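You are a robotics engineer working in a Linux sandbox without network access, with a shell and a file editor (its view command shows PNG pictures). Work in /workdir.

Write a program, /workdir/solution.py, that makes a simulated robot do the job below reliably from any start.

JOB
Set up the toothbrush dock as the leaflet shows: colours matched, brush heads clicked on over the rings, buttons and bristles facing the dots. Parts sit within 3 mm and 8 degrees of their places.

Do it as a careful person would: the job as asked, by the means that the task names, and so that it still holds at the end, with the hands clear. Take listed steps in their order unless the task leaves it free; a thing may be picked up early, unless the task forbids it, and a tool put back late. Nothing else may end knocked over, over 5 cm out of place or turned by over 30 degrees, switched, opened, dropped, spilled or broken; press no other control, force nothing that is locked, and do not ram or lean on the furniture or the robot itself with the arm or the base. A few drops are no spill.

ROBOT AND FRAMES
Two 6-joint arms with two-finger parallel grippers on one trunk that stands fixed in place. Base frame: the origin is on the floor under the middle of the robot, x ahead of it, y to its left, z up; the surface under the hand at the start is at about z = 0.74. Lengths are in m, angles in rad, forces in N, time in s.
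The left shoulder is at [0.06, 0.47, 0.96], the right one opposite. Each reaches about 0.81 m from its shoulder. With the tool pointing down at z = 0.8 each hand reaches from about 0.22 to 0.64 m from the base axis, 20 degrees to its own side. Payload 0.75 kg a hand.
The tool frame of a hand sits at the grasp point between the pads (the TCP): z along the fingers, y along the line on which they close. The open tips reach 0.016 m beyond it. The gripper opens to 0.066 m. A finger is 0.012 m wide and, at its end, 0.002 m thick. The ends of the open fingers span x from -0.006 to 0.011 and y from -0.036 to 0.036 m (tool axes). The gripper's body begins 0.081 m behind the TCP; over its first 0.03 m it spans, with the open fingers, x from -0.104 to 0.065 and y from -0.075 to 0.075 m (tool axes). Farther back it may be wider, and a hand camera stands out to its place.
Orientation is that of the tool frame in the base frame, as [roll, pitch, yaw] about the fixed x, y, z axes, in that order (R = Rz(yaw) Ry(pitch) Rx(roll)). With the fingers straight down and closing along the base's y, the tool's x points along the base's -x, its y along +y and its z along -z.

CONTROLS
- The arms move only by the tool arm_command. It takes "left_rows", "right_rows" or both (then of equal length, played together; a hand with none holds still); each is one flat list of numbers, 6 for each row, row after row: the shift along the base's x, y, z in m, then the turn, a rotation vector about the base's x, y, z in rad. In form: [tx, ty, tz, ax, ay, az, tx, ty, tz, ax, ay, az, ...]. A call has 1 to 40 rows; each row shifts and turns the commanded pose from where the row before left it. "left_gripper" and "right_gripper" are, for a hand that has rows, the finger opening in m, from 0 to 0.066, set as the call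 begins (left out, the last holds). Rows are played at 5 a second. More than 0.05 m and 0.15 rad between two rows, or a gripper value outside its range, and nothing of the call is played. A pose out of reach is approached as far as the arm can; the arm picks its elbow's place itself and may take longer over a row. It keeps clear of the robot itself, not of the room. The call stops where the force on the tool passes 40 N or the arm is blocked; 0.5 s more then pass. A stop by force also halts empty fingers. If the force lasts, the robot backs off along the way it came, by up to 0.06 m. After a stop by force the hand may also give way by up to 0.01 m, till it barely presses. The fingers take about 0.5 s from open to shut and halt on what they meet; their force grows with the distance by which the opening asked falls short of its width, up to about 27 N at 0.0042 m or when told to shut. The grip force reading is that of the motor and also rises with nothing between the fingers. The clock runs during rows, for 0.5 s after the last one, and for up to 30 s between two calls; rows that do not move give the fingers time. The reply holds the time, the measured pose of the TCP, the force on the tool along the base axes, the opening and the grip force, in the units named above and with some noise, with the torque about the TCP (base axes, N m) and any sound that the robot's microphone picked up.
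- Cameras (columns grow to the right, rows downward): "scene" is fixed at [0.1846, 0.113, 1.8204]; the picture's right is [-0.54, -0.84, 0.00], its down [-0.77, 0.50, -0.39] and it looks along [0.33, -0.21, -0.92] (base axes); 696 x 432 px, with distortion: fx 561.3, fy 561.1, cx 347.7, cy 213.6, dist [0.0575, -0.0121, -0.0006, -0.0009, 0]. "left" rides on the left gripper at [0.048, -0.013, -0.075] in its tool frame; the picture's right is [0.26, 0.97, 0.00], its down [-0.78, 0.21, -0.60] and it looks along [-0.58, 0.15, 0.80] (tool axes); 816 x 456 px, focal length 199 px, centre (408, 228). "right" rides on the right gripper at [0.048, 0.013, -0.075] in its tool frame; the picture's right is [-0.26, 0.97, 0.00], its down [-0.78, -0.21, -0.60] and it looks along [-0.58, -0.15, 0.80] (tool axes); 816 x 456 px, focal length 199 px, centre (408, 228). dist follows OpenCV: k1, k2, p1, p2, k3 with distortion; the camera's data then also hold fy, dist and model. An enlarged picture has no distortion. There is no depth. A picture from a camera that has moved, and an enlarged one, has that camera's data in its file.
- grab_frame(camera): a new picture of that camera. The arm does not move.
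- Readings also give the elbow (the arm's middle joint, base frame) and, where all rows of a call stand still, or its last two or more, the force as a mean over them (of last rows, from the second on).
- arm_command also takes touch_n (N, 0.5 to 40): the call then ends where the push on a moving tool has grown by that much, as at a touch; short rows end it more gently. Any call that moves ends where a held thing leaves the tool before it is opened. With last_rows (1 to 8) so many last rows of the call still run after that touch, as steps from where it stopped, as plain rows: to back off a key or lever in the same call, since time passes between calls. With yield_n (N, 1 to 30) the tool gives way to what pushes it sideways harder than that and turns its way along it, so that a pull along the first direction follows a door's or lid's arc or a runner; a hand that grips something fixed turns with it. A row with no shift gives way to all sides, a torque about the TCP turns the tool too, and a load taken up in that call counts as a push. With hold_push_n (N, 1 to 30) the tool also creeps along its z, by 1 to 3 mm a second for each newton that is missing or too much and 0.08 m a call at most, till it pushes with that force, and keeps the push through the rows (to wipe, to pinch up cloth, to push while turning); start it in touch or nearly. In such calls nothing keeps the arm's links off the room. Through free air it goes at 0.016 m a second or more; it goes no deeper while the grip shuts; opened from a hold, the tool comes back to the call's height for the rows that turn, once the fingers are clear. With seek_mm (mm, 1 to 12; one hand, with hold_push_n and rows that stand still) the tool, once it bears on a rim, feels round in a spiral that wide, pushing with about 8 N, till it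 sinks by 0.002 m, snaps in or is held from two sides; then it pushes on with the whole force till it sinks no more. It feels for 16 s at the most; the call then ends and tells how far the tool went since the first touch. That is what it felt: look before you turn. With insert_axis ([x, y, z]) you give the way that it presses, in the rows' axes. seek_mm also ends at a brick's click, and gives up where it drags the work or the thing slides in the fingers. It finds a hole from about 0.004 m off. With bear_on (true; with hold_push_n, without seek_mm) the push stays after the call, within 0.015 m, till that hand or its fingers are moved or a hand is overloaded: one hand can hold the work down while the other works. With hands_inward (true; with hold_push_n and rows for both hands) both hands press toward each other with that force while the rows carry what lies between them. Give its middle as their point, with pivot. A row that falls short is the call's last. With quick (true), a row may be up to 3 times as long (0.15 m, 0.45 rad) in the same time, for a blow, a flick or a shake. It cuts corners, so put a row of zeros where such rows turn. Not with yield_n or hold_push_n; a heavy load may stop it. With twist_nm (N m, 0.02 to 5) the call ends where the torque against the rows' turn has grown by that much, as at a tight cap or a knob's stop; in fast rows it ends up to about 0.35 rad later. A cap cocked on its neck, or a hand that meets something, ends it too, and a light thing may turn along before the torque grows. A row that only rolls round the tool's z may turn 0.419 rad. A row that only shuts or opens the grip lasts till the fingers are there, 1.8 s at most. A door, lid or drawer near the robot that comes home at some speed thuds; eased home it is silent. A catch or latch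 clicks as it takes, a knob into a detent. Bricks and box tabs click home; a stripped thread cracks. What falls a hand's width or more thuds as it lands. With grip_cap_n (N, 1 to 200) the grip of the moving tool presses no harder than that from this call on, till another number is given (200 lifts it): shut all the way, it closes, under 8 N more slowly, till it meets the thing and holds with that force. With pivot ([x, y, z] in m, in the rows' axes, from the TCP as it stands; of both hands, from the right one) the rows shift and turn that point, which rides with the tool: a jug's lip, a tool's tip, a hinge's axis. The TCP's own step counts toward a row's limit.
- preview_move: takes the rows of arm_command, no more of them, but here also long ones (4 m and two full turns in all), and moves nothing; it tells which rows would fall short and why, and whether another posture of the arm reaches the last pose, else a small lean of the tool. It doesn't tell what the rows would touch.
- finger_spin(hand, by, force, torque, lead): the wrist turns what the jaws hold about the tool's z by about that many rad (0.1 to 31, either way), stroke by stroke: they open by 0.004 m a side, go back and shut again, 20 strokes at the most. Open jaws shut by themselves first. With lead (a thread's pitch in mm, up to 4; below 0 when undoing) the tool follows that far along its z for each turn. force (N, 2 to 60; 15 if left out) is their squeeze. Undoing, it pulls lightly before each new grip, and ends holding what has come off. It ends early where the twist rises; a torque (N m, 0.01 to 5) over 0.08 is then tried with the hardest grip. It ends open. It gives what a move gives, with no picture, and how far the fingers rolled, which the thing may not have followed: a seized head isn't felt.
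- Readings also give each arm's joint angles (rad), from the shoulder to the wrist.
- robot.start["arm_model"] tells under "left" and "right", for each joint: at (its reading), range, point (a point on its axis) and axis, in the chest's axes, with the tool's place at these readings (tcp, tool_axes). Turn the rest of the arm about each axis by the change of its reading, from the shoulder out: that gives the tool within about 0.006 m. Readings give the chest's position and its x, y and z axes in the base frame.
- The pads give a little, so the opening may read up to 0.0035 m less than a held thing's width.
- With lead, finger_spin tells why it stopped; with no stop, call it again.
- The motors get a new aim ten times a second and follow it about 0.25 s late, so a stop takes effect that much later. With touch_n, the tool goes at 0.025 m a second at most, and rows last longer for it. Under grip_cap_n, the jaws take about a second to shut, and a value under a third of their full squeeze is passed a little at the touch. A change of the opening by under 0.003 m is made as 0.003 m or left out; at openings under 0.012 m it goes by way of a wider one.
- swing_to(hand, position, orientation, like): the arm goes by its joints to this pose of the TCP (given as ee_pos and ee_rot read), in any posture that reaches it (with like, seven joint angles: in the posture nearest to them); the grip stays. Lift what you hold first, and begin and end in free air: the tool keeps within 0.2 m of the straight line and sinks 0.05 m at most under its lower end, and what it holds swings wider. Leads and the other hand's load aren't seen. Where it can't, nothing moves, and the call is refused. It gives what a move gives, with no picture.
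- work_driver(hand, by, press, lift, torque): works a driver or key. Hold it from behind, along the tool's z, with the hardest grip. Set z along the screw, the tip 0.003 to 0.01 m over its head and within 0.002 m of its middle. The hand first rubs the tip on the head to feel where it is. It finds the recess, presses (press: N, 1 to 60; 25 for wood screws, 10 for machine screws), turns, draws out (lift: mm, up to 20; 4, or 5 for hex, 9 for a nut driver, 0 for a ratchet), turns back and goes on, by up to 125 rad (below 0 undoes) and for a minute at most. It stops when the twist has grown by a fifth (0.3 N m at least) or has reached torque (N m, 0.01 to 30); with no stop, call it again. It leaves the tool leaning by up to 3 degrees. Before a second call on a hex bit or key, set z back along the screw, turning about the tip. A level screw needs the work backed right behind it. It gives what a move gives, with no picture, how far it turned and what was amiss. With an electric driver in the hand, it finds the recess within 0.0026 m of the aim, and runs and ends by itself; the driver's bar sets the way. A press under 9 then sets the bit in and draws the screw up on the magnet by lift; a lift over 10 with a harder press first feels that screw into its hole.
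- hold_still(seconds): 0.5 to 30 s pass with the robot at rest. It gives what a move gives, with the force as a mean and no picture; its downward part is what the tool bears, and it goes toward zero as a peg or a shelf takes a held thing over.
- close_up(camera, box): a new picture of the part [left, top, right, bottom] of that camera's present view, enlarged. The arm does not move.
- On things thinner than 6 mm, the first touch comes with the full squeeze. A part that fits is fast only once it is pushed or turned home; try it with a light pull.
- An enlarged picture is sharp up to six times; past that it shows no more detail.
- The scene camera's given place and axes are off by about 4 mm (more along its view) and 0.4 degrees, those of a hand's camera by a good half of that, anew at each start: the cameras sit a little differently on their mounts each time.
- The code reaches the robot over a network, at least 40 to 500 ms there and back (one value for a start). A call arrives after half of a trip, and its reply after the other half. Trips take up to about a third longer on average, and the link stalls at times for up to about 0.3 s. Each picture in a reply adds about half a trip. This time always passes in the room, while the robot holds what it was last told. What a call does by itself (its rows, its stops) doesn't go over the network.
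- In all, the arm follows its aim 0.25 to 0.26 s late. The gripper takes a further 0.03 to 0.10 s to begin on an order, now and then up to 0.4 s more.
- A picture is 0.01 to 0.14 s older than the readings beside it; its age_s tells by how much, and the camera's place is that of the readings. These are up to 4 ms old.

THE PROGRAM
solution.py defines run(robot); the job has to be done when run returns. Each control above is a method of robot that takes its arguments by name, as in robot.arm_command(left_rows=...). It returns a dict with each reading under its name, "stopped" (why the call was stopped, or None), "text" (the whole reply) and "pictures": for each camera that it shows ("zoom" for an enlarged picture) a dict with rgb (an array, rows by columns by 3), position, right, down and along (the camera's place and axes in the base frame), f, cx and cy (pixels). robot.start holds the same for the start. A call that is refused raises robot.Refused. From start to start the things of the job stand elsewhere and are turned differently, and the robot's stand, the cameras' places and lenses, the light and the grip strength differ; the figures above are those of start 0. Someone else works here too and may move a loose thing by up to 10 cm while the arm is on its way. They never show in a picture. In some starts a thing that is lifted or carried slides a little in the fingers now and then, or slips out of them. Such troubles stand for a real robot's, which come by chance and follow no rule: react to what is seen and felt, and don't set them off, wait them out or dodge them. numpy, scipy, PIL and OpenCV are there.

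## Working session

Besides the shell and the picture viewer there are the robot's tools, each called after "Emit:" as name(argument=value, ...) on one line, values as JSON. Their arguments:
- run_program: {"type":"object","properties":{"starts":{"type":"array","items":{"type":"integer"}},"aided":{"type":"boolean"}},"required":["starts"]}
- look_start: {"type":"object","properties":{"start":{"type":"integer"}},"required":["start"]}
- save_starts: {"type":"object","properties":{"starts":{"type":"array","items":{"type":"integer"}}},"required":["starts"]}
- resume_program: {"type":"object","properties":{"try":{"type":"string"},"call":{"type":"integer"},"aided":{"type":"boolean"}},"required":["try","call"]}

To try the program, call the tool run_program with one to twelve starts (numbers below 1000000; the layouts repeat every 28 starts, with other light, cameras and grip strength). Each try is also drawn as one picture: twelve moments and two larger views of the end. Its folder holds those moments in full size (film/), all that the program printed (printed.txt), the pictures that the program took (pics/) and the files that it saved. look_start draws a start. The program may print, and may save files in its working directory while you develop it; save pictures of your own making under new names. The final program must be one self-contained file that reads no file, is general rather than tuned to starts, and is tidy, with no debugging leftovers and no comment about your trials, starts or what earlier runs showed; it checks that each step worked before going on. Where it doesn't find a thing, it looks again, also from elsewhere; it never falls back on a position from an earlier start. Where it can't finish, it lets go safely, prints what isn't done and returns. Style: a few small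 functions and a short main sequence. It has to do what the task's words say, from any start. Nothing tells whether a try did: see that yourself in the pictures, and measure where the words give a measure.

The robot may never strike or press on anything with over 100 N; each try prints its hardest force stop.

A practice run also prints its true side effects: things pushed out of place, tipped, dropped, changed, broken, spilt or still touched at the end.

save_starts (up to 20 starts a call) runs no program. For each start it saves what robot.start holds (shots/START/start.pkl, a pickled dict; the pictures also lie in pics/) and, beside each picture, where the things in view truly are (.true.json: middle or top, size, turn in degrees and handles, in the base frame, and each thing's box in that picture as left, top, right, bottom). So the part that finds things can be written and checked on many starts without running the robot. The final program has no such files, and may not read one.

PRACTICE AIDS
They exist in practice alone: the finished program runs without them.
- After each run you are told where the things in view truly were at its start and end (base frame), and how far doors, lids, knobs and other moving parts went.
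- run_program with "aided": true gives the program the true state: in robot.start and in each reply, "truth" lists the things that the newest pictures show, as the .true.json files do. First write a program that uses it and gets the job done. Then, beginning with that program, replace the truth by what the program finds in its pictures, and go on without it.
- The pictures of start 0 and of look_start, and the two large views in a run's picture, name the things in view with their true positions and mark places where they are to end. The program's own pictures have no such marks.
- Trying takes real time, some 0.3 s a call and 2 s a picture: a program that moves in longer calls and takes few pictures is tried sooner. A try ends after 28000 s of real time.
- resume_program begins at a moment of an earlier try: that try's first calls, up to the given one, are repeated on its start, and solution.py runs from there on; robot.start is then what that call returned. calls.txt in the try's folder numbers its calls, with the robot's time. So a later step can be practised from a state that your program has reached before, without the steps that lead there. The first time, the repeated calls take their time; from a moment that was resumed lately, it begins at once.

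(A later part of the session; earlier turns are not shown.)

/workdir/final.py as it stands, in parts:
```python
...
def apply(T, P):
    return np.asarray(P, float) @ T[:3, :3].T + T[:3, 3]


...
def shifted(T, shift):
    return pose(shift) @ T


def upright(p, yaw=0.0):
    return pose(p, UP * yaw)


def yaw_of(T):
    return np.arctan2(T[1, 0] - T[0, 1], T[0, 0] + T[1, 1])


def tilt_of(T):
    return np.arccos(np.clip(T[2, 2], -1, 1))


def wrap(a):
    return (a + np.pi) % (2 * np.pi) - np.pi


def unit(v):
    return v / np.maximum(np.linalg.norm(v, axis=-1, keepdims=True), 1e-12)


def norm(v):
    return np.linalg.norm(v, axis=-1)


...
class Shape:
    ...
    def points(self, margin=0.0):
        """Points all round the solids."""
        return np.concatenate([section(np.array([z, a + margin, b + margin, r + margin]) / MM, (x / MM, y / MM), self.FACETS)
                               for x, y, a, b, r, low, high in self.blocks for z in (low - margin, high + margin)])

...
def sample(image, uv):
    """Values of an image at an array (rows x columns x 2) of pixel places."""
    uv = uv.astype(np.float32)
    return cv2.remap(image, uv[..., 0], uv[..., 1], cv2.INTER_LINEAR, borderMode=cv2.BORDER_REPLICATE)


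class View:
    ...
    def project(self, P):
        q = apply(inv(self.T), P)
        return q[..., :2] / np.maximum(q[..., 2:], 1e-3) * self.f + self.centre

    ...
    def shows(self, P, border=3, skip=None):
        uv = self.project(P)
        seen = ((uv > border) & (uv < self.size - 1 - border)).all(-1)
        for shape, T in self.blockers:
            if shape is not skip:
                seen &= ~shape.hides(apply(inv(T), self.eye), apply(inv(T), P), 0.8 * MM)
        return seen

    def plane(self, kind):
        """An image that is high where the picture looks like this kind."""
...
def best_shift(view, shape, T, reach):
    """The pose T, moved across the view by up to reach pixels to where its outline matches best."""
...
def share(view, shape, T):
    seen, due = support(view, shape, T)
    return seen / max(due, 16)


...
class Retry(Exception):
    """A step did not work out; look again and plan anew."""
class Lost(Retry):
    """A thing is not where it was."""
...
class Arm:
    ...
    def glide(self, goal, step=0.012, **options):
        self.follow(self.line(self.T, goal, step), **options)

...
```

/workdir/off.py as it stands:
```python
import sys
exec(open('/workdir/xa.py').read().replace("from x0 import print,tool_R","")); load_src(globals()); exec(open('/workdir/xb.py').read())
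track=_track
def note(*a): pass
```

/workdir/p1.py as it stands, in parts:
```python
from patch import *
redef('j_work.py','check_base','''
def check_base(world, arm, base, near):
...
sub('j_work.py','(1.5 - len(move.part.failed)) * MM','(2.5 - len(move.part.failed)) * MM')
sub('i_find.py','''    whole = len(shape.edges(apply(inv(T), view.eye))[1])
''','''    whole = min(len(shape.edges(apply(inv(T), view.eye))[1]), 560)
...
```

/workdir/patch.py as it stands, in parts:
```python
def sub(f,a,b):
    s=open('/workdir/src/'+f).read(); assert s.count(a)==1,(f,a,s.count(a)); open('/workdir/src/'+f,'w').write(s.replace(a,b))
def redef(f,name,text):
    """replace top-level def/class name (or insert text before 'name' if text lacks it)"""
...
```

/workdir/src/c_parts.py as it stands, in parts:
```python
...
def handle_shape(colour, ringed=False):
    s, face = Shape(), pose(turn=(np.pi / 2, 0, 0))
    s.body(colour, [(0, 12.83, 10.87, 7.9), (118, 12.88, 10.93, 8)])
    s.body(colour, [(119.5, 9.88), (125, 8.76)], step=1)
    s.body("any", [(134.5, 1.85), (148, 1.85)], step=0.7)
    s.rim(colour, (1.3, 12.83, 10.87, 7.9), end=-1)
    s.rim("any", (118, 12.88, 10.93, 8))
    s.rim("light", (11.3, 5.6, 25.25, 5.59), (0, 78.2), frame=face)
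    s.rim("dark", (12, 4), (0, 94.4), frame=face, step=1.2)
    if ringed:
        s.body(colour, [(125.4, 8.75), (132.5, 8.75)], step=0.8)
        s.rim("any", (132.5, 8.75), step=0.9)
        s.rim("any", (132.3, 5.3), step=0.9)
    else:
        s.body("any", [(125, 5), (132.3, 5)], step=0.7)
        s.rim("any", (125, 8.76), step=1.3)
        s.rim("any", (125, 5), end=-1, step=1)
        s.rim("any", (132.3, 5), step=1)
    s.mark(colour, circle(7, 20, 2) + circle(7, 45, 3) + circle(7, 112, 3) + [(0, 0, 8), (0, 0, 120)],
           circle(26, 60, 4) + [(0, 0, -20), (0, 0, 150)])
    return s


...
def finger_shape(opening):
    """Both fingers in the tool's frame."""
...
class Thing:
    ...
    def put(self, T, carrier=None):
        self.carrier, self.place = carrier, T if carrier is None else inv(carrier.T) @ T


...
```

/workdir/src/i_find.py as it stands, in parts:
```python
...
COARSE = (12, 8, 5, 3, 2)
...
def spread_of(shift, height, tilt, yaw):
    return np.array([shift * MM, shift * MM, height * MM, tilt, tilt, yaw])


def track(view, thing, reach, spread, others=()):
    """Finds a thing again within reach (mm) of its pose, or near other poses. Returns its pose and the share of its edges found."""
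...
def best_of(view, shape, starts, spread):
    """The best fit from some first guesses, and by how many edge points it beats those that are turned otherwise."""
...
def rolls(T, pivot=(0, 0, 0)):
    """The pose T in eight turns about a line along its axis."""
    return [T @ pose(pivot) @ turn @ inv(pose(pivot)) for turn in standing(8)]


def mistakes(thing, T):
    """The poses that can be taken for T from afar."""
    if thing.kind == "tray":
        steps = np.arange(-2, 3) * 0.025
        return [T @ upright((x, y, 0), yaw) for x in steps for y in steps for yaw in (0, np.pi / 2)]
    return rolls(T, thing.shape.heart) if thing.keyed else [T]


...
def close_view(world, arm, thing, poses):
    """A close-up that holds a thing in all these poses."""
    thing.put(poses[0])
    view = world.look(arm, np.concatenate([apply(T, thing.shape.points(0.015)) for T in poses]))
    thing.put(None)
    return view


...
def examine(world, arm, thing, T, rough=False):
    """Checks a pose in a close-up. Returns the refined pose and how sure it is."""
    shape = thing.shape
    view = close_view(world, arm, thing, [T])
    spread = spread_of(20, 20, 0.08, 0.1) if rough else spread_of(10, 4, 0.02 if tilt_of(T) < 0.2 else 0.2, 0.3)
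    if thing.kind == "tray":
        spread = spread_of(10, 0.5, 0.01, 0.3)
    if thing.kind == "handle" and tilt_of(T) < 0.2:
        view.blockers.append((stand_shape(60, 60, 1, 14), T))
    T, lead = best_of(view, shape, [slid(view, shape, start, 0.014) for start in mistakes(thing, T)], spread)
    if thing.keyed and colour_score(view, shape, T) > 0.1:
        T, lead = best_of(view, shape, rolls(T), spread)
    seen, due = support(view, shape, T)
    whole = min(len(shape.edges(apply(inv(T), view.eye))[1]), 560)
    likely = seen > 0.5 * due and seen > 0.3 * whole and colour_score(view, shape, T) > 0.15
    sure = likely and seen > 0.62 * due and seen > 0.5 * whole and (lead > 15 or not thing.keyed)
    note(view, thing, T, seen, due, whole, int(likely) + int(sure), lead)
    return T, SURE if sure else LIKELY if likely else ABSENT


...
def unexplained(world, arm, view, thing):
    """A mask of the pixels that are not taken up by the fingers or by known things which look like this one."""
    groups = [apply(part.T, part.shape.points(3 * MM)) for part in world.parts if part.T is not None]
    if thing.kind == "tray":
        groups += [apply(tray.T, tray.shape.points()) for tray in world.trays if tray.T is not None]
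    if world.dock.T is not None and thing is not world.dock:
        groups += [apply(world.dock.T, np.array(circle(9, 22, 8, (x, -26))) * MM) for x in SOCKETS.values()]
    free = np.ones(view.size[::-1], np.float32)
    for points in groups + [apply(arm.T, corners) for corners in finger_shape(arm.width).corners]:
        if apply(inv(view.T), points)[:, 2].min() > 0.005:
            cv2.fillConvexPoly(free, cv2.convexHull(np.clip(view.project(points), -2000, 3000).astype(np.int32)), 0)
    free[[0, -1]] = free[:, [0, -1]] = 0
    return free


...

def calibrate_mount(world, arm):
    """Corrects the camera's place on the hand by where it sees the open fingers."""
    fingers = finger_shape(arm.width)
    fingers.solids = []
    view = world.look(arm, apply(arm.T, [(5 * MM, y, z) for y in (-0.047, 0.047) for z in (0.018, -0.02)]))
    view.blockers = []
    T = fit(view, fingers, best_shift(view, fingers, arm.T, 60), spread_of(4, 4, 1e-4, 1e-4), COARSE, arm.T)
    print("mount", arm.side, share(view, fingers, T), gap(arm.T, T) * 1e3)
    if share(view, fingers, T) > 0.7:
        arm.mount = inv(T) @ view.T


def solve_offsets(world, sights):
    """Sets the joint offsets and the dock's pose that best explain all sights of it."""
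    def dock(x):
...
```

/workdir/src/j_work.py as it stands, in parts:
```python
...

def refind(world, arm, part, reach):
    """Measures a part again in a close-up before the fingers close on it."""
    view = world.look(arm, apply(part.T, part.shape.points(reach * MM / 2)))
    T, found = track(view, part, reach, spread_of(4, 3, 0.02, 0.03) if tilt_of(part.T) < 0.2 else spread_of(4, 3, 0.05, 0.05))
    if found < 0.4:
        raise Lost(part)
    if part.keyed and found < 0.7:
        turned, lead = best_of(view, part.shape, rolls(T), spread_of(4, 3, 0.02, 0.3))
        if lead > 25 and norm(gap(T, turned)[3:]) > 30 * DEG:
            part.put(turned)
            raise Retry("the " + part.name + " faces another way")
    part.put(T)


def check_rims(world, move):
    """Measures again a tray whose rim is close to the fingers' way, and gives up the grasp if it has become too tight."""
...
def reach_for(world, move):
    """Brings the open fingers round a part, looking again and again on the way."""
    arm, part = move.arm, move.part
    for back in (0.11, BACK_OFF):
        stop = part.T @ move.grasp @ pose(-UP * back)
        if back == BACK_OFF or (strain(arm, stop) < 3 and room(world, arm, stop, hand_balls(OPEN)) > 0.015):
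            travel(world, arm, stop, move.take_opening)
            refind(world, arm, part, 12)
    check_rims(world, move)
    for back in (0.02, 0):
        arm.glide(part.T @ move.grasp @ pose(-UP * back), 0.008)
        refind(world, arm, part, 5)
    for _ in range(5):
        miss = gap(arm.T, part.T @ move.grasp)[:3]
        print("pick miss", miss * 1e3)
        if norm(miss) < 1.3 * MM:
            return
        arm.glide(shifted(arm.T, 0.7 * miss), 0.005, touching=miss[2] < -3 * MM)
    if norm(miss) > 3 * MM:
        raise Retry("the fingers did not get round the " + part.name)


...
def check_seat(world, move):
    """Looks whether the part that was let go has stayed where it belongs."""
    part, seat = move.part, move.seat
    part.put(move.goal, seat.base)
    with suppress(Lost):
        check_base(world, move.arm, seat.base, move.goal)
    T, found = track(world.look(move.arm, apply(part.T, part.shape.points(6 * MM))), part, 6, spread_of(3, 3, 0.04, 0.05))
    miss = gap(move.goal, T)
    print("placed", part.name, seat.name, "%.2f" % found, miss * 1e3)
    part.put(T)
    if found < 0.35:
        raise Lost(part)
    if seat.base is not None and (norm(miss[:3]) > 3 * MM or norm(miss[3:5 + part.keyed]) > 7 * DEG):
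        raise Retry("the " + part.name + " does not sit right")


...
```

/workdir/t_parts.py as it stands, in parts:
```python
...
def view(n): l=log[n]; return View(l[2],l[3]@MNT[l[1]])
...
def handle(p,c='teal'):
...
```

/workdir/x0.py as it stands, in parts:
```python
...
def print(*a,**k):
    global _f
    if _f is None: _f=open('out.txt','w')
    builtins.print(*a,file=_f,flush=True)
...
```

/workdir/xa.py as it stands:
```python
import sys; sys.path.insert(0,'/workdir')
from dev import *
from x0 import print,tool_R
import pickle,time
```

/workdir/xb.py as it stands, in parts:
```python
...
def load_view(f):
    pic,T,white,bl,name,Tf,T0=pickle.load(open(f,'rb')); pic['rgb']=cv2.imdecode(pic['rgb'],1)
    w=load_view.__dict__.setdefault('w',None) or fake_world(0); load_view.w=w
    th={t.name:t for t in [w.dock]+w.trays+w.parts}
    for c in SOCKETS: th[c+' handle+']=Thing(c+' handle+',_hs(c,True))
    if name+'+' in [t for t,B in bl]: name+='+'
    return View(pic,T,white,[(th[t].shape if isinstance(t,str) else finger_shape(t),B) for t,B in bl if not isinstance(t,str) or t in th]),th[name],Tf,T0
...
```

```bash
cd /workdir && cat src/b_shape.py; cat patch.py; cat fake.py | head -5; grep -n "def draw" -A12 x*.py fake.py | head -30
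```

```text
# ---------------------------------------------------------------- shapes

def section(level, at, angle):
    """Points of a rounded rectangle (z, half x, half y, corner radius; mm) with these outward normals."""
    z, a, b, r = level if len(level) == 4 else (level[0],) + (level[1],) * 3
    c, s = np.cos(angle), np.sin(angle)
    return np.c_[at[0] + (a - r) * np.sign(c) + r * c, at[1] + (b - r) * np.sign(s) + r * s, z + 0 * c] * MM


def circle(radius, z, n=6, at=(0, 0)):
    angle = (np.arange(n) + 0.2) * 2 * np.pi / n
    return list(np.c_[at[0] + radius * np.cos(angle), at[1] + radius * np.sin(angle), np.full(n, z)])


class Shape:
    """A part as its picture edges and as the convex solids that hide things. Sizes are given in mm.

    Each edge has a kind: what lies on its inner side (a colour, 'light', 'dark' or 'any')."""
    FACETS = np.arange(16) * np.pi / 8 + 1e-6
    AROUND = np.arange(360) * DEG + 1e-6

    def __init__(self):
        self.curves, self.walls, self.solids, self.blocks, self.corners, self.marks = [], [], [], [], [], []

    def line(self, kind, a, b, out, step=2.0):
        a, b = np.array(a) * MM, np.array(b) * MM
        n = max(2, int(norm(b - a) / MM / step))
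        P = a + (b - a) * ((np.arange(n) + 0.5) / n)[:, None]
        self.curves.append((kind, P, np.tile(unit(b - a), (n, 1)), np.tile(out, (n, 1)), 0, None))

    def rim(self, kind, level, at=(0, 0), end=0, frame=None, step=2.0):
        """A closed edge. At a top or bottom end (1, -1) it only counts in the outline, on a side's frame only from the front."""
        ring = section(level, at, np.r_[self.AROUND, 1e-6])
        way = np.r_[0, np.cumsum(norm(np.diff(ring, axis=0)))]
        n = max(20, int(way[-1] / MM / step))
        s = (np.arange(n) + 0.5) / n * way[-1]
        P = np.array([np.interp(s, way, ring[:, i]) for i in range(3)]).T
        angle = np.interp(s, way, np.arange(361) * DEG)
        out = np.c_[np.cos(angle), np.sin(angle), 0 * angle]
        along = np.cross(UP, out)
        if frame is not None:
            P, along, out = apply(frame, P), along @ frame[:3, :3].T, out @ frame[:3, :3].T
        self.curves.append((kind, P, along, out, end, frame))

    def body(self, kind, levels, at=(0, 0), step=2.0):
        """A stack of frusta; their outlines count as edges unless kind is None."""
        for low, high in zip(levels, levels[1:]):
            A, B = section(low, at, self.FACETS), section(high, at, self.FACETS)
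            N = self.wall_normals(A, B, self.FACETS)
            self.solids.append((np.r_[N, [UP, -UP]], np.r_[(N * A).sum(1), B[0, 2], -A[0, 2]]))
            half = (np.maximum(A.max(0), B.max(0)) - np.r_[at, 0] * MM)[:2]
            self.blocks.append([*np.multiply(at, MM), *half, max(low[-1], high[-1]) * MM, A[0, 2], B[0, 2]])
            if kind:
                A, B = section(low, at, self.AROUND), section(high, at, self.AROUND)
                self.walls.append((kind, A, B, self.wall_normals(A, B, self.AROUND), step))

    def hull(self, corners):
        self.corners.append(np.array(corners) * MM)
        planes = np.unique(ConvexHull(self.corners[-1]).equations.round(7), axis=0)
        self.solids.append((planes[:, :3], -planes[:, 3]))

    def mark(self, kind, inside, outside):
        """Points that show this colour from all sides, and points around that should not."""
        for points, weight in ((inside, 1), (outside, -0.8)):
            self.marks += [(kind, np.array(p) * MM, weight / len(points)) for p in points]

    @property
    def tints(self):
        return {kind for kind, _, _ in self.marks}

    @property
    def heart(self):
        """The middle of the coloured marks."""
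        return np.mean([p for _, p, weight in self.marks if weight > 0], 0)

    def distance(self, P):
        """How far points (own frame) lie outside the solids."""
        found = np.full(P.shape[:-1], np.inf)
        for x, y, a, b, r, low, high in self.blocks:
            u, v = np.abs(P[..., 0] - x) - (a - r), np.abs(P[..., 1] - y) - (b - r)
            side = np.hypot(np.maximum(u, 0), np.maximum(v, 0)) - r
            end = np.maximum(low - P[..., 2], P[..., 2] - high)
            found = np.minimum(found, np.hypot(np.maximum(side, 0), np.maximum(end, 0)) + np.minimum(np.maximum(side, end), 0))
        return found

    def points(self, margin=0.0):
        """Points all round the solids."""
        return np.concatenate([section(np.array([z, a + margin, b + margin, r + margin]) / MM, (x / MM, y / MM), self.FACETS)
                               for x, y, a, b, r, low, high in self.blocks for z in (low - margin, high + margin)])

    @property
    def middle(self):
        return UP * max(block[6] for block in self.blocks) / 2

    def balls(self):
        """Spheres (x, y, z, radius) that fill the solids."""
        found = []
        for x, y, a, b, _, low, high in self.blocks:
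            r = max(a, b)
            inset = min(r, (high - low) / 2)
            found += [(x, y, z, r) for z in np.linspace(low + inset, high - inset, 1 + int((high - low) / max(r, 0.008)))]
        return np.array(found)

    @staticmethod
    def wall_normals(A, B, angle):
        return unit(np.cross(np.c_[-np.sin(angle), np.cos(angle), 0 * angle], B - A))

    def edges(self, eye):
        """Kinds, points, tangents and outward directions of the edges seen from eye (own frame), fewer where seen end on."""
        found = []
        for kind, P, along, out, end, frame in self.curves:
            keep = ((eye - P) * out).sum(1) * (eye - P)[:, 2] * end <= 0
            if frame is not None:
                keep &= unit(eye - P) @ frame[:3, 2] > 0.2
            found.append((kind, P[keep], along[keep], out[keep] + end * UP))
        for kind, A, B, N, step in self.walls:
            facing = ((eye - A) * N).sum(1) > 0
            for i in np.flatnonzero(facing != np.roll(facing, 1)):
                n = max(2, int(norm(B[i] - A[i]) / MM / step))
                P = A[i] + (B[i] - A[i]) * ((np.arange(n) + 0.5) / n)[:, None]
                found.append((kind, P, np.tile(unit(B[i] - A[i]), (n, 1)), np.tile(N[i], (n, 1))))
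        kinds = np.concatenate([np.full(len(f[1]), f[0], "U8") for f in found])
        P, along, out = (np.concatenate([f[i] for f in found]) for i in (1, 2, 3))
        across = np.minimum(1.5 * norm(np.cross(along, unit(P - eye))), 1)
        keep = (np.diff(np.cumsum(across).round(), prepend=0) > 0) & ~self.hides(eye, P, -0.35 * MM)
        return kinds[keep], P[keep], along[keep], out[keep]

    def hides(self, eye, P, margin):
        """Which points lie behind the solids, grown by margin, as seen from eye (own frame)."""
        hidden = np.zeros(len(P), bool)
        for N, d in self.solids:
            rate = (P - eye) @ N.T
            t = (d + margin - N @ eye) / np.where(np.abs(rate) < 1e-12, 1e-12, rate)
            enter = np.where(rate < 0, t, 0).max(1)
            hidden |= enter < np.minimum(np.where(rate >= 0, t, 1).min(1), 1)
        return hidden
def sub(f,a,b):
    s=open('/workdir/src/'+f).read(); assert s.count(a)==1,(f,a,s.count(a)); open('/workdir/src/'+f,'w').write(s.replace(a,b))
def redef(f,name,text):
    """replace top-level def/class name (or insert text before 'name' if text lacks it)"""
    import re
    s=open('/workdir/src/'+f).read()
    m=re.search(r'^(def|class) '+name+r'\b.*?(?=^\S|\Z)',s,re.S|re.M)
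    m=re.search(r'^(?:def|class) '+name+r'\b[^\n]*\n(?:(?:[ \t][^\n]*)?\n)*',s+'\n',re.M)
    assert m,name
    new=s[:m.start()]+(text.strip('\n')+'\n\n\n' if text.strip() else '')+s[m.end():]
    open('/workdir/src/'+f,'w').write(new.rstrip('\n')+'\n')
from truth import truth
class R0: pass
def set_truth(w,things):
    heads=sorted([t for t in things if t['name']=='brush head'],key=lambda t:-t['centre'][1])
    def P(t,h):
```

```bash
cd /workdir && cat > t_face.py <<'E'
exec(open('off.py').read())
import glob,re
def panel_vote(view, handle, T):
    eye = apply(inv(T), view.eye)
    side = np.sign(eye[1])
    panel = np.array([(x, side * 11.3, z) for x in (-2, 0, 2) for z in range(58, 100, 3)]) * MM
    P = apply(T, panel)
    shown = view.shows(P, skip=handle.shape) & (unit(eye - panel)[:, 1] * side > 0.15)
    level = sample(view.plane(handle.name.split()[0]), view.project(P)[None])[0]
    return side * (shown * np.sign(level-0.3)).mean(), side, shown.mean(), np.median(level)
rows=[]
for d in sorted(glob.glob('runs/03[34]_start*')):
    for l in open(d+'/out.txt'):
        m=re.match(r'  t(\d+) c\d+ (\w+) handle (\S+) .*dyaw (\S+)',l)
        if not m or m[3]=='no' or (m[3][0]=='0' and float(m[3])<.45): continue
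        if int(m[1])>110: break
        v,th,T,T0=load_view(f'{d}/t{m[1]}.pkl')
        v.blockers=[(s,B) for s,B in v.blockers if getattr(s,'tag','') not in (th.name,th.name+'+',th.name.rstrip('+'))]
        r=panel_vote(v,th,T); ok=abs(float(m[4]))<30
        rows.append((d,m[1],m[2],m[3],ok,*r))
pickle.dump(rows,open('v/face.pkl','wb'))
V=np.array([r[5]*(1 if r[4] else -1) for r in rows]); print(len(V),np.histogram(V,np.arange(-1.05,1.2,.15)))
for r,x in zip(rows,V):
    if x<-0.05 or (r[7]>.5 and x<.3): print(r)
for c in SOCKETS:
    for s in (-1,1): 
        L=[r[8] for r in rows if r[2]==c and r[4] and r[6]==s and r[7]>.5]
        if L: print(c,s,len(L),np.percentile(L,[0,5,50,95,100])*100)
print([ (r[3],round(r[5],2)) for r in rows if r[3] in('OK','maybe')])
E
time python3 t_face.py 2>&1 | sed 's/np.float64//g;s/np.float32//g' | cut -c1-2500
```

```text
624 (array([  1,   0,   0,   0,   0,   0, 393,   2,   3,   0,   1,   1,   0, 223]), array([-1.1, -0.9, -0.8, -0.6, -0.4, -0.3, -0.1,  0. ,  0.2,  0.3,  0.5,  0.6,  0.8,  0.9,  1.1]))
('runs/033_start38', '023', 'blue', 'maybe', True, (0.095238097012043), (1.0), (1.0), (0.31487277))
('runs/034_start54', '039', 'teal', 'maybe', False, (1.0), (1.0), (1.0), (0.9))
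teal -1 44 [0.  0.  0.  0.2 1.4]
teal 1 14 [81.7 81.9 90.  90.  90. ]
pink -1 48 [0.  0.  0.  1.7 1.8]
blue -1 47 [0.  0.  0.  0.7 1. ]
blue 1 17 [31.5 65.2 78.1 85.7 87.5]
yellow -1 44 [0.  0.  0.  1.5 3.4]
yellow 1 9 [68.4 73.2 82.7 87.5 87.9]
[('OK', (1.0)), ('maybe', (-0.0)), ('OK', (1.0)), ('OK', (1.0)), ('OK', (1.0)), ('maybe', (-0.0)), ('maybe', (-0.0)), ('maybe', (0.0)), ('OK', (1.0)), ('OK', (1.0)), ('OK', (1.0)), ('maybe', (0.0)), ('OK', (1.0)), ('OK', (0.95)), ('OK', (1.0)), ('OK', (1.0)), ('maybe', (1.0)), ('OK', (1.0)), ('maybe', (-1.0)), ('maybe', (0.0)), ('maybe', (1.0)), ('maybe', (-0.0)), ('OK', (1.0)), ('OK', (1.0)), ('OK', (1.0)), ('OK', (1.0)), ('OK', (1.0)), ('maybe', (0.1)), ('maybe', (0.0)), ('OK', (1.0)), ('OK', (1.0)), ('OK', (1.0)), ('OK', (1.0)), ('maybe', (0.0)), ('OK', (1.0)), ('OK', (1.0)), ('maybe', (0.17)), ('OK', (1.0)), ('maybe', (-0.0)), ('maybe', (-0.0)), ('maybe', (-0.0)), ('maybe', (0.0)), ('OK', (1.0)), ('OK', (1.0)), ('OK', (1.0)), ('OK', (1.0)), ('maybe', (-0.0)), ('OK', (-1.0)), ('maybe', (1.0)), ('maybe', (-0.0)), ('maybe', (1.0)), ('OK', (1.0)), ('OK', (1.0)), ('OK', (1.0)), ('maybe', (-0.71)), ('OK', (1.0)), ('maybe', (0.0)), ('OK', (1.0)), ('OK', (1.0)), ('OK', (1.0)), ('OK', (1.0)), ('OK', (1.0)), ('maybe', (-0.0)), ('maybe', (-0.0)), ('OK', (1.0)), ('OK', (1.0)), ('OK', (1.0)), ('OK', (1.0)), ('maybe', (0.0)), ('maybe', (-0.0)), ('OK', (1.0)), ('OK', (1.0)), ('maybe', (-0.0)), ('maybe', (-0.0)), ('maybe', (-0.0)), ('OK', (1.0)), ('OK', (1.0)), ('OK', (1.0)), ('maybe', (1.0)), ('OK', (1.0))]
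real	0m11.390s
user	0m11.317s
sys	0m0.231s
```

```bash
cd /workdir && awk '/>> pink brush head/{f=1} /checkpoint .* pink brush/{print; exit} f' runs/034_start41/out.txt | cut -c1-175
```

```text
>> pink brush head right 3.5 pink brush head [ 1.  -1.  21.5] lean 30
  t192 c542 head 0.88 [ 3.1 -0.3  1.1 11.9 -7.9 -2.1] z3.9 TRUE [-1.8 -1.5 -1.1] dyaw -0.0 tilt 0
  t193 c544 head 0.80 [-0.3 -0.4  0.1 -0.5 -1.9 -6. ] z2.7 TRUE [-1.4 -1.2 -1.3] dyaw 0.3 tilt 0
  t194 c546 head 0.75 [-0.1 -0.4  0.2  1.2 -4.7  7.2] z2.4 TRUE [-1.2 -0.7 -1.5] dyaw -0.1 tilt 0
  t195 c548 head 0.72 [ 0.1  0.2 -0.3  2.1 -0.1  0. ] z1.9 TRUE [-1.2 -0.9 -1.2] dyaw -0.1 tilt 0
pick miss [-0.3 -0.4  0.3]
width 12.4 14.0
  t196 c551 head 0.87 [  0.3  -0.3   0.5 -10.5   7.3   0.1] z1.5 TRUE [-1.1 -1.1 -0.6] dyaw -0.0 tilt 1
  > 2.5 pink brush head
  t197 c553 head 0.89 [ 0.  -0.1 -0.   3.5 -2.2  4.7] z1.5 TRUE [ 0.4 -1.9  0.9] dyaw -0.7 tilt 0
turn [40 40 44 39 43 46 61 60 63 67 58 51 47 47 42 33 34]
  t198 c554 head no 0/0/0 col 0.62 z4.0 at [428.6   8.  933.7] yaw -57 tilt 0 lead 0 TRUE [ 0.5 -1.7  1.3] dyaw -0.7 tilt 0
  t199 c555 head 0.90 [ 0.   0.  -0.   0.3 -0.4  5. ] z1.5 TRUE [ 0.8 -1.7  0.6] dyaw -1.0 tilt 0
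  t200 c556 pink handle 0.61 [0.  1.7 0.5 8.9 0.9 0.5] z2.7 TRUE [2.7 0.4 1.5] dyaw 179.8 tilt 0
  h 22.0 [-1.2  0.9 22.8  0.  -6.8  6.1] [-4.7, -6.1, -0.4]
  t201 c559 head 0.87 [-0.   0.   0.   0.2 -0.3  2.2] z1.5 TRUE [ 0.4 -1.4  0.7] dyaw -0.4 tilt 0
  t202 c560 pink handle 0.60 [ 0.2  0.   0.2  2.9 -1.8  0.4] z2.3 TRUE [2.6 0.6 1.3] dyaw 179.8 tilt 0
  h 20.7 [-0.4 -0.4 19.9 -3.  -2.4 -1. ] [6.0, 7.6, 0.9]
  h 17.5 [ 0.3 -1.9 16.1 -6.9  2.2  0.1] [-5.2, -5.3, 0.4]
  h 17.5 [ 1.1 -1.  17.4 -3.9 -2.1  0. ] [-4.7, -5.5, -0.8]
  h 17.5 [ 2.2  1.1 19.5 -1.8 -5.6 -0.7] [-5.6, -5.7, -1.3]
  h 17.5 [ 0.1 -0.4 16.3 -5.5 -0.  -3. ] [7.3, 6.6, 0.8]
  h 14.3 [ 0.6  1.1 15.1  0.9 -3.4 -6. ] [0.6, 0.8, 2.4]
  h 11.1 [-0.4  1.3 12.2  2.9 -3.8 -1.8] [1.9, 1.5, 2.8]
  h 7.9 [ 0.1  1.9 11.6  7.8 -5.1 -3.8] [1.6, 2.1, 5.1]
  h 4.7 [ 0.   2.1  6.4 20.1 -6.3 -2.4] [3.0, 2.5, 6.3]
  h 1.5 [  1.6   4.4   6.   39.6 -11.2  -4.1] [3.5, 3.9, 10.2]
  t203 c571 head 0.87 [-0.   0.  -0.   2.7 -2.3  4. ] z1.3 TRUE [ 0.4 -2.1  0.7] dyaw -1.1 tilt 2
  t204 c572 pink handle 0.43 [ 1.   0.   1.3 -8.2  1.9  0.6] z2.1 TRUE [ 2.4  0.9 -0. ] dyaw 179.8 tilt 1
attempt 0 head [  1.4   2.6   4.2  48.8 -16.7  -1.4]
  F 10 [-0.9 -1.6  3.9  3.7 -3.5 -2.7] [-5.0, -4.7, 2.6]
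  F 13 [-1.  -1.2  3.8  1.2 -1.   2.2] [-4.4, -5.3, 4.3]
  F 16 [-0.3 -0.4  3.7 -0.8 -0.6  0.2] [-6.4, -4.9, 8.4]
  F 19 [-0.5 -0.1  3.6 -0.8 -0.6  0.2] [-1.9, -0.5, 11.0]
  F 22 [-0.3  0.1  3.2 -1.6 -3.9  0.1] [1.1, 1.5, 14.3]
  F 25 [-1.1 -0.6  2.3 -5.6  0.7  2.2] [-2.5, -1.5, 14.1]
  F 28 [-1.  -0.5  2.1 -5.4  1.5  2.7] [-4.1, -2.4, 17.0]
  F 31 [-0.8 -0.4  0.8 -7.3  2.   0.6] [-2.7, -0.3, 16.2]
  F 34 [-0.7 -0.2 -2.1 -6.   7.1 -1.3] [-0.7, 0.2, 19.9]
  F 37 [-0.2 -0.1 -2.2 -2.5  4.4  0.8] [1.1, 1.7, 24.3]
  F 40 [-0.2 -0.6 -4.8 -3.4  1.1 -1.2] [2.8, 3.4, 25.4]
  t205 c587 pink handle 0.55 [-1.4 -1.2 -0.2 -1.4 -1.4 -1.6] z2.5 TRUE [2.9 1.1 0.2] dyaw 179.9 tilt 0
  t206 c588 head 0.77 [  0.6   0.7  -0.5  16.3 -14.7  -9.5] z2.6 TRUE [ 0.8 -0.4 -0.2] dyaw -0.6 tilt 1
placed head pink brush head 0.77 [  0.6   0.7  -0.5  16.3 -14.7  -9.5]
Trying again: the head did not click on
>> pink brush head right 1.0 pink brush head [ 0.4 -1.4 49.5] lean 30
  t207 c590 head 0.74 [ -1.2   0.   -2.5 -15.8  17.6  10.5] z4.2 TRUE [ 1.3 -1.   2.3] dyaw -1.2 tilt 1
  t208 c592 head 0.73 [ 0.3 -0.2 -0.1 -4.   7.4 -5.4] z3.1 TRUE [ 0.7 -1.   2.4] dyaw -0.9 tilt 1
  t209 c594 head 0.67 [ 0.2 -0.4  0.9  2.7 -2.2 -5.8] z2.9 TRUE [ 0.6 -0.5  1.5] dyaw -0.6 tilt 1
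  t210 c596 head 0.67 [  0.8   0.3  -0.6  -3.4   0.4 -13. ] z2.4 TRUE [-0.3 -0.9  2.1] dyaw 0.1 tilt 1
Trying again: the head faces another way
>> pink brush head right 1002.3 pink brush head [-0.  -6.4 47.3] lean 20
Trying again: the head is not where it was
  t211 c599 head OK 129/167/198 col 0.79 z3.6 at [425.7   4.7 894.1] yaw -54 tilt 1 lead 88 TRUE [1.  2.1 0.9] dyaw -5.1 tilt 1
>> pink brush head right 3.2 pink brush head [-0.  -6.4 47.3] lean 20
  t212 c603 head 0.46 [ -1.6   4.6   1.3   1.2  17.6 -10.5] z6.0 TRUE [ 2.  -2.4 -0.3] dyaw -4.5 tilt 1
  t213 c605 head 0.48 [  0.3   0.1  -2.4   5.5  -2.3 -35.4] z6.0 TRUE [ 1.7 -2.3  2.1] dyaw -2.5 tilt 1
  t214 c607 head 0.56 [ -0.8  -0.7   2.1   3.1  27.8 -20.1] z5.8 TRUE [ 1.4 -1.5  0. ] dyaw -1.3 tilt 1
  t215 c609 head 0.50 [  0.2   0.   -0.7  -2.3  -2.3 -14.6] z4.3 TRUE [ 1.4 -1.6  0.7] dyaw -0.5 tilt 1
pick miss [-2.1 -1.3 -1.8]
pick miss [-0.5 -1.1 -3. ]
pick miss [-0.3 -0.6  0.1]
width 7.1000000000000005 9.000000000000002
  t216 c613 head 0.59 [ -0.9  -0.6  -0.9  -1.5 -20.7 -15.3] z3.3 TRUE [ 1.9 -2.4  1.2] dyaw 0.3 tilt 1
  > 1.2 pink brush head
  F 10 [-1.6 -0.8 -2.4 -0.2  3.5 -1.8] [-1.0, -0.3, 5.1]
  F 13 [-1.5 -1.3 -2.4 -0.8  4.3 -0.7] [-2.3, -3.1, 3.1]
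  F 16 [-1.8 -1.4 -2.4 -3.8  7.2 -1.1] [-2.4, -3.3, 4.4]
  F 19 [-0.9 -0.9 -2.5 -3.8  7.2 -1.1] [-5.1, -6.4, 6.9]
  F 22 [-0.6  0.1 -2.7 -3.5  5.  -0.5] [-1.4, 0.5, 11.6]
  F 25 [ 0.5  1.4 -2.5  3.  -1.5  0.3] [1.3, 3.9, 18.0]
  F 28 [ 0.6  0.9 -2.5  1.5 -2.6  1.6] [1.1, 3.1, 20.4]
  F 31 [ 0.4  0.8 -2.5  1.5 -2.6 -0.4] [0.4, 1.1, 22.4]
  F 34 [ 0.4  0.6 -2.7  1.5 -2.6 -1.4] [3.6, 4.0, 27.2]
  F 37 [ 0.3  0.6 -2.7  1.5 -2.6  0.6] [4.4, 7.1, 30.7]
  F 40 [ 0.2  0.4 -2.8  1.5 -2.6  0.6] [1.3, 3.1, 31.3]
  F 43 [ 0.2  0.2 -2.8  1.5 -2.6  0.6] [2.4, 3.5, 33.7]
  F 46 [-0.2  0.1 -2.8  1.2 -0.4  1.9] [3.7, 4.5, 36.8]
  !! c627 right ['stops so far: 1, the hardest at 40 N', 'stopped in row 2 (right hand): the force on the tool passed its limit at 40 N (the readings are from after the stop);
  !! c628 right ['stops so far: 1, the hardest at 40 N'] None
  t217 c629 head 0.59 [ -0.5  -0.3  -0.3 -11.2  18.   -3.7] z3.2 TRUE [ 1.5 -2.1  1.8] dyaw 0.8 tilt 1
  t218 c630 pink handle 0.68 [-1.   4.1  0.4 10.8 15.2 -0.7] z6.0 TRUE [ 3.8 -2.3  2.8] dyaw -179.1 tilt 1
  !! c631 right ['stops so far: 1, the hardest at 40 N'] None
  !! c632 right ['stops so far: 1, the hardest at 40 N'] None
  !! c633 right ['stops so far: 1, the hardest at 40 N'] None
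  t219 c634 pink handle 0.82 [-1.5 -0.7  1.9  0.6 -0.3 -1.3] z6.0 TRUE [ 4.3 -1.6 -2.1] dyaw 179.9 tilt 0
  t220 c635 head 0.56 [-1.   0.5 -1.2  3.1 10.6  2.3] z6.0 TRUE [ 2.3 -3.1 -1.9] dyaw -0.3 tilt 0
placed head pink brush head 0.56 [-1.   0.5 -1.2  3.1 10.6  2.3]
== checkpoint 635 pink brush head 1317
```

```bash
cd /workdir && python3 - <<'E'
from patch import sub,redef
sub('i_find.py','''def mistakes(thing, T):''','''def faced(view, handle, T, belief):
    """The pose T of a handle or its half turn, whichever has the button where the picture shows it, or else where it was believed to be.

    Also returns whether the picture tells."""
    eye = apply(inv(T), view.eye)
    side = np.sign(eye[1])
    panel = np.array([(x, side * 11.3, z) for x in (-2, 0, 2) for z in range(58, 100, 3)]) * MM
    shown = view.shows(apply(T, panel), skip=handle.shape) & (side * unit(eye - panel)[:, 1] > 0.15)
    plain = sample(view.plane(*handle.shape.tints), view.project(apply(T, panel))[None])[0] > 0.15
    vote = side * np.mean(shown * np.where(plain, 1, -1))
    return T @ upright(0 * UP, np.pi * (vote + 0.5 * T[:3, 1] @ belief[:3, 1] < 0)), abs(vote) > 0.6


def mistakes(thing, T):''')
sub('i_find.py','''    shape = thing.shape
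    view = close_view(world, arm, thing, [T])
''','''    shape, belief = thing.shape, T
    view = close_view(world, arm, thing, [T])
''')
sub('i_find.py','''        T, lead = best_of(view, shape, rolls(T), spread)
    seen, due''','''        T, lead = best_of(view, shape, rolls(T), spread)
    T, turn_known = faced(view, thing, T, belief) if thing.kind == "handle" else (T, lead > 15 or not thing.keyed)
    seen, due''')
sub('i_find.py','''and seen > 0.5 * whole and (lead > 15 or not thing.keyed)''','''and seen > 0.5 * whole and turn_known''')
redef('i_find.py','calibrate_mount','''
def calibrate_mount(world, arm):
    """Corrects the camera's place on the hand by where it sees the open fingers."""
    fingers = finger_shape(arm.width)
    fingers.solids = []
    view = world.look(arm, apply(arm.T, [(5 * MM, y, z) for y in (-0.047, 0.047) for z in (0.018, -0.02)]))
    view.blockers = []
    starts = [best_shift(view, fingers, shifted(arm.T, view.T[:3, 2] * depth * MM), 60) for depth in range(-9, 10, 3)]
    found = [fit(view, fingers, T, spread_of(4, 4, 0.004, 0.004), (18,) + COARSE, arm.T) for T in starts]
    T = max(found, key=lambda T: share(view, fingers, T))
    print("mount", arm.side, share(view, fingers, T), gap(arm.T, T) * 1e3)
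    if share(view, fingers, T) > 0.78:
        arm.mount = inv(T) @ view.T
''')
sub('c_parts.py','''s.rim("light", (11.3, 5.6, 25.25, 5.59)''','''s.rim("any", (11.3, 5.6, 25.25, 5.59)''')
redef('j_work.py','refind','''
def refind(world, arm, part, reach):
    """Measures a part again in a close-up before the fingers close on it."""
    view, before = world.look(arm, apply(part.T, part.shape.points(reach * MM / 2))), part.T
    T, found = track(view, part, reach, spread_of(4, 3, 0.02, 0.03) if tilt_of(part.T) < 0.2 else spread_of(4, 3, 0.05, 0.05))
    if found < 0.4:
        raise Lost(part)
    if part.keyed and found < 0.7:
        turned, lead = best_of(view, part.shape, rolls(T), spread_of(4, 3, 0.02, 0.3))
        if lead > 25 and norm(gap(T, turned)[3:]) > 30 * DEG and share(view, part.shape, turned) > found + 0.1:
            T = turned
    part.put(faced(view, part, T, before)[0] if part.kind == "handle" else T)
    if part.keyed and norm(gap(before, part.T)[3:]) > 20 * DEG:
        raise Retry("the " + part.name + " faces another way")
''')
sub('j_work.py','''    for _ in range(5):
        miss = gap(arm.T, part.T @ move.grasp)[:3]
        print("pick miss", miss * 1e3)
        if norm(miss) < 1.3 * MM:
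            return
        arm.glide(shifted(arm.T, 0.7 * miss), 0.005, touching=miss[2] < -3 * MM)
    if norm(miss) > 3 * MM:
        raise Retry("the fingers did not get round the " + part.name)
''','''    for enough in (1.3, 1.3, 1.6, 2, 2.5, min(2 + len(part.failed), 6)):
        miss = gap(arm.T, part.T @ move.grasp)[:3]
        print("pick miss", miss * 1e3)
        if norm(miss) < enough * MM:
            return
        arm.glide(shifted(arm.T, 0.7 * miss), 0.005, touching=miss[2] < -3 * MM)
    raise Retry("the fingers did not get round the " + part.name)
''')
sub('j_work.py','''    T, found = track(world.look(move.arm, apply(part.T, part.shape.points(6 * MM))), part, 6, spread_of(3, 3, 0.04, 0.05))
    miss''','''    view = world.look(move.arm, apply(part.T, part.shape.points(6 * MM)))
    T, found = track(view, part, 6, spread_of(3, 3, 0.04, 0.05))
    if part.kind == "handle":
        T = faced(view, part, T, T)[0]
    miss''')
E
cat > t_face2.py <<'E'
exec(open('off.py').read())
import glob,re
class W:
    def look(s,*a): return s.v
w=W(); n=0
for d in sorted(glob.glob('runs/03[34]_start*')):
    o=[]
    for l in open(d+'/out.txt'):
        m=re.match(r'  t(\d+) c\d+ (\w+) handle (OK|maybe) (\S+) .*dyaw (\S+)',l)
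        if not m: continue
        v,th,T,T0=load_view(f'{d}/t{m[1]}.pkl'); w.v=v
        v.blockers=v.blockers[:-1]
        T2,g=examine(w,None,th,T)
        e=wrap(yaw_of(T)+float(m[5])*DEG-yaw_of(T2))/DEG
        o.append('%s %s>%d %.0f>%.0f %.2f'%(m[2][0],m[3][0],g,float(m[5]),e,share(v,th.shape,T2)))
    print(d[-7:],' | '.join(o))
E
time python3 t_face2.py
```

```text
start30 p O>2 -1>-1 0.90 | b m>1 0>0 0.89 | y O>2 -0>-0 0.81 | b O>2 0>1 0.86 | t O>2 -0>-0 0.85
start32 b m>1 180>180 0.93 | y m>1 -0>-0 0.87 | t m>1 -0>-0 0.95 | b O>2 -0>-1 0.89 | y O>2 -0>-0 0.90 | t O>2 -0>-1 0.82 | p m>1 -1>-1 0.80 | p O>2 -1>-1 0.89
start34 b O>2 -2>-2 0.84 | p O>2 -2>-2 0.93 | y O>2 -0>-0 0.86 | t m>2 0>0 0.81 | t O>2 -1>-1 0.83
start37 p m>2 -180>-0 0.70 | t m>1 0>0 0.96 | y m>2 -0>-0 0.91 | b m>1 -180>180 0.90 | p O>2 -0>-0 0.87 | t O>2 -0>-1 0.87 | y O>2 -0>-0 0.90 | b O>2 -0>-0 0.89
start38 p O>2 -1>-1 0.91 | b m>2 -3>-0 0.93 | y m>1 180>180 0.87 | b O>2 0>-0 0.90 | y O>2 0>0 0.88 | t O>2 0>1 0.81
start40 p O>2 -1>-1 0.91 | b m>1 -179>1 0.54 | b O>2 -0>-0 0.88 | y O>2 -0>-0 0.88 | t m>1 0>0 0.87 | t O>2 -0>-0 0.86
start39 b m>1 -179>-179 0.88 | p m>1 0>1 0.53 | y m>1 0>0 0.81 | t m>1 0>0 0.92 | b O>2 1>1 0.87 | p O>2 -0>0 0.84 | y O>2 0>0 0.88 | t O>2 0>0 0.82
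start41 p m>0 6>7 0.42 | p O>2 179>-1 0.80 | y m>2 -1>-1 0.82 | b m>1 180>180 0.87 | y m>2 0>0 0.83 | y O>2 -1>-1 0.75 | b O>2 -0>-0 0.86 | t O>2 -1>-1 0.84
start42 y m>2 -173>0 0.88 | p O>2 0>0 0.85 | b m>1 -180>180 0.93 | y O>2 1>1 0.88 | b O>2 1>1 0.89 | t O>2 -0>-0 0.91
start43 p O>2 -0>-0 0.90 | y O>2 -0>-0 0.85 | t m>1 0>0 0.86 | b m>1 -0>0 0.79 | t O>2 0>0 0.86 | b O>2 0>1 0.90
start46 p O>2 -1>-1 0.92 | y O>2 -0>-0 0.85 | t m>1 180>180 0.92 | b m>1 0>0 0.90 | t O>2 -1>-1 0.89 | b O>2 -0>-0 0.88
start54 y m>1 -1>-1 0.87 | p m>1 -0>-0 0.87 | b m>1 180>180 0.85 | y O>2 -0>-0 0.89 | p O>2 -0>-0 0.86 | b O>2 -0>-0 0.85 | t m>2 121>-1 0.88 | t O>2 -1>-1 0.89
real	1m22.264s
user	1m23.598s
sys	0m0.688s
```

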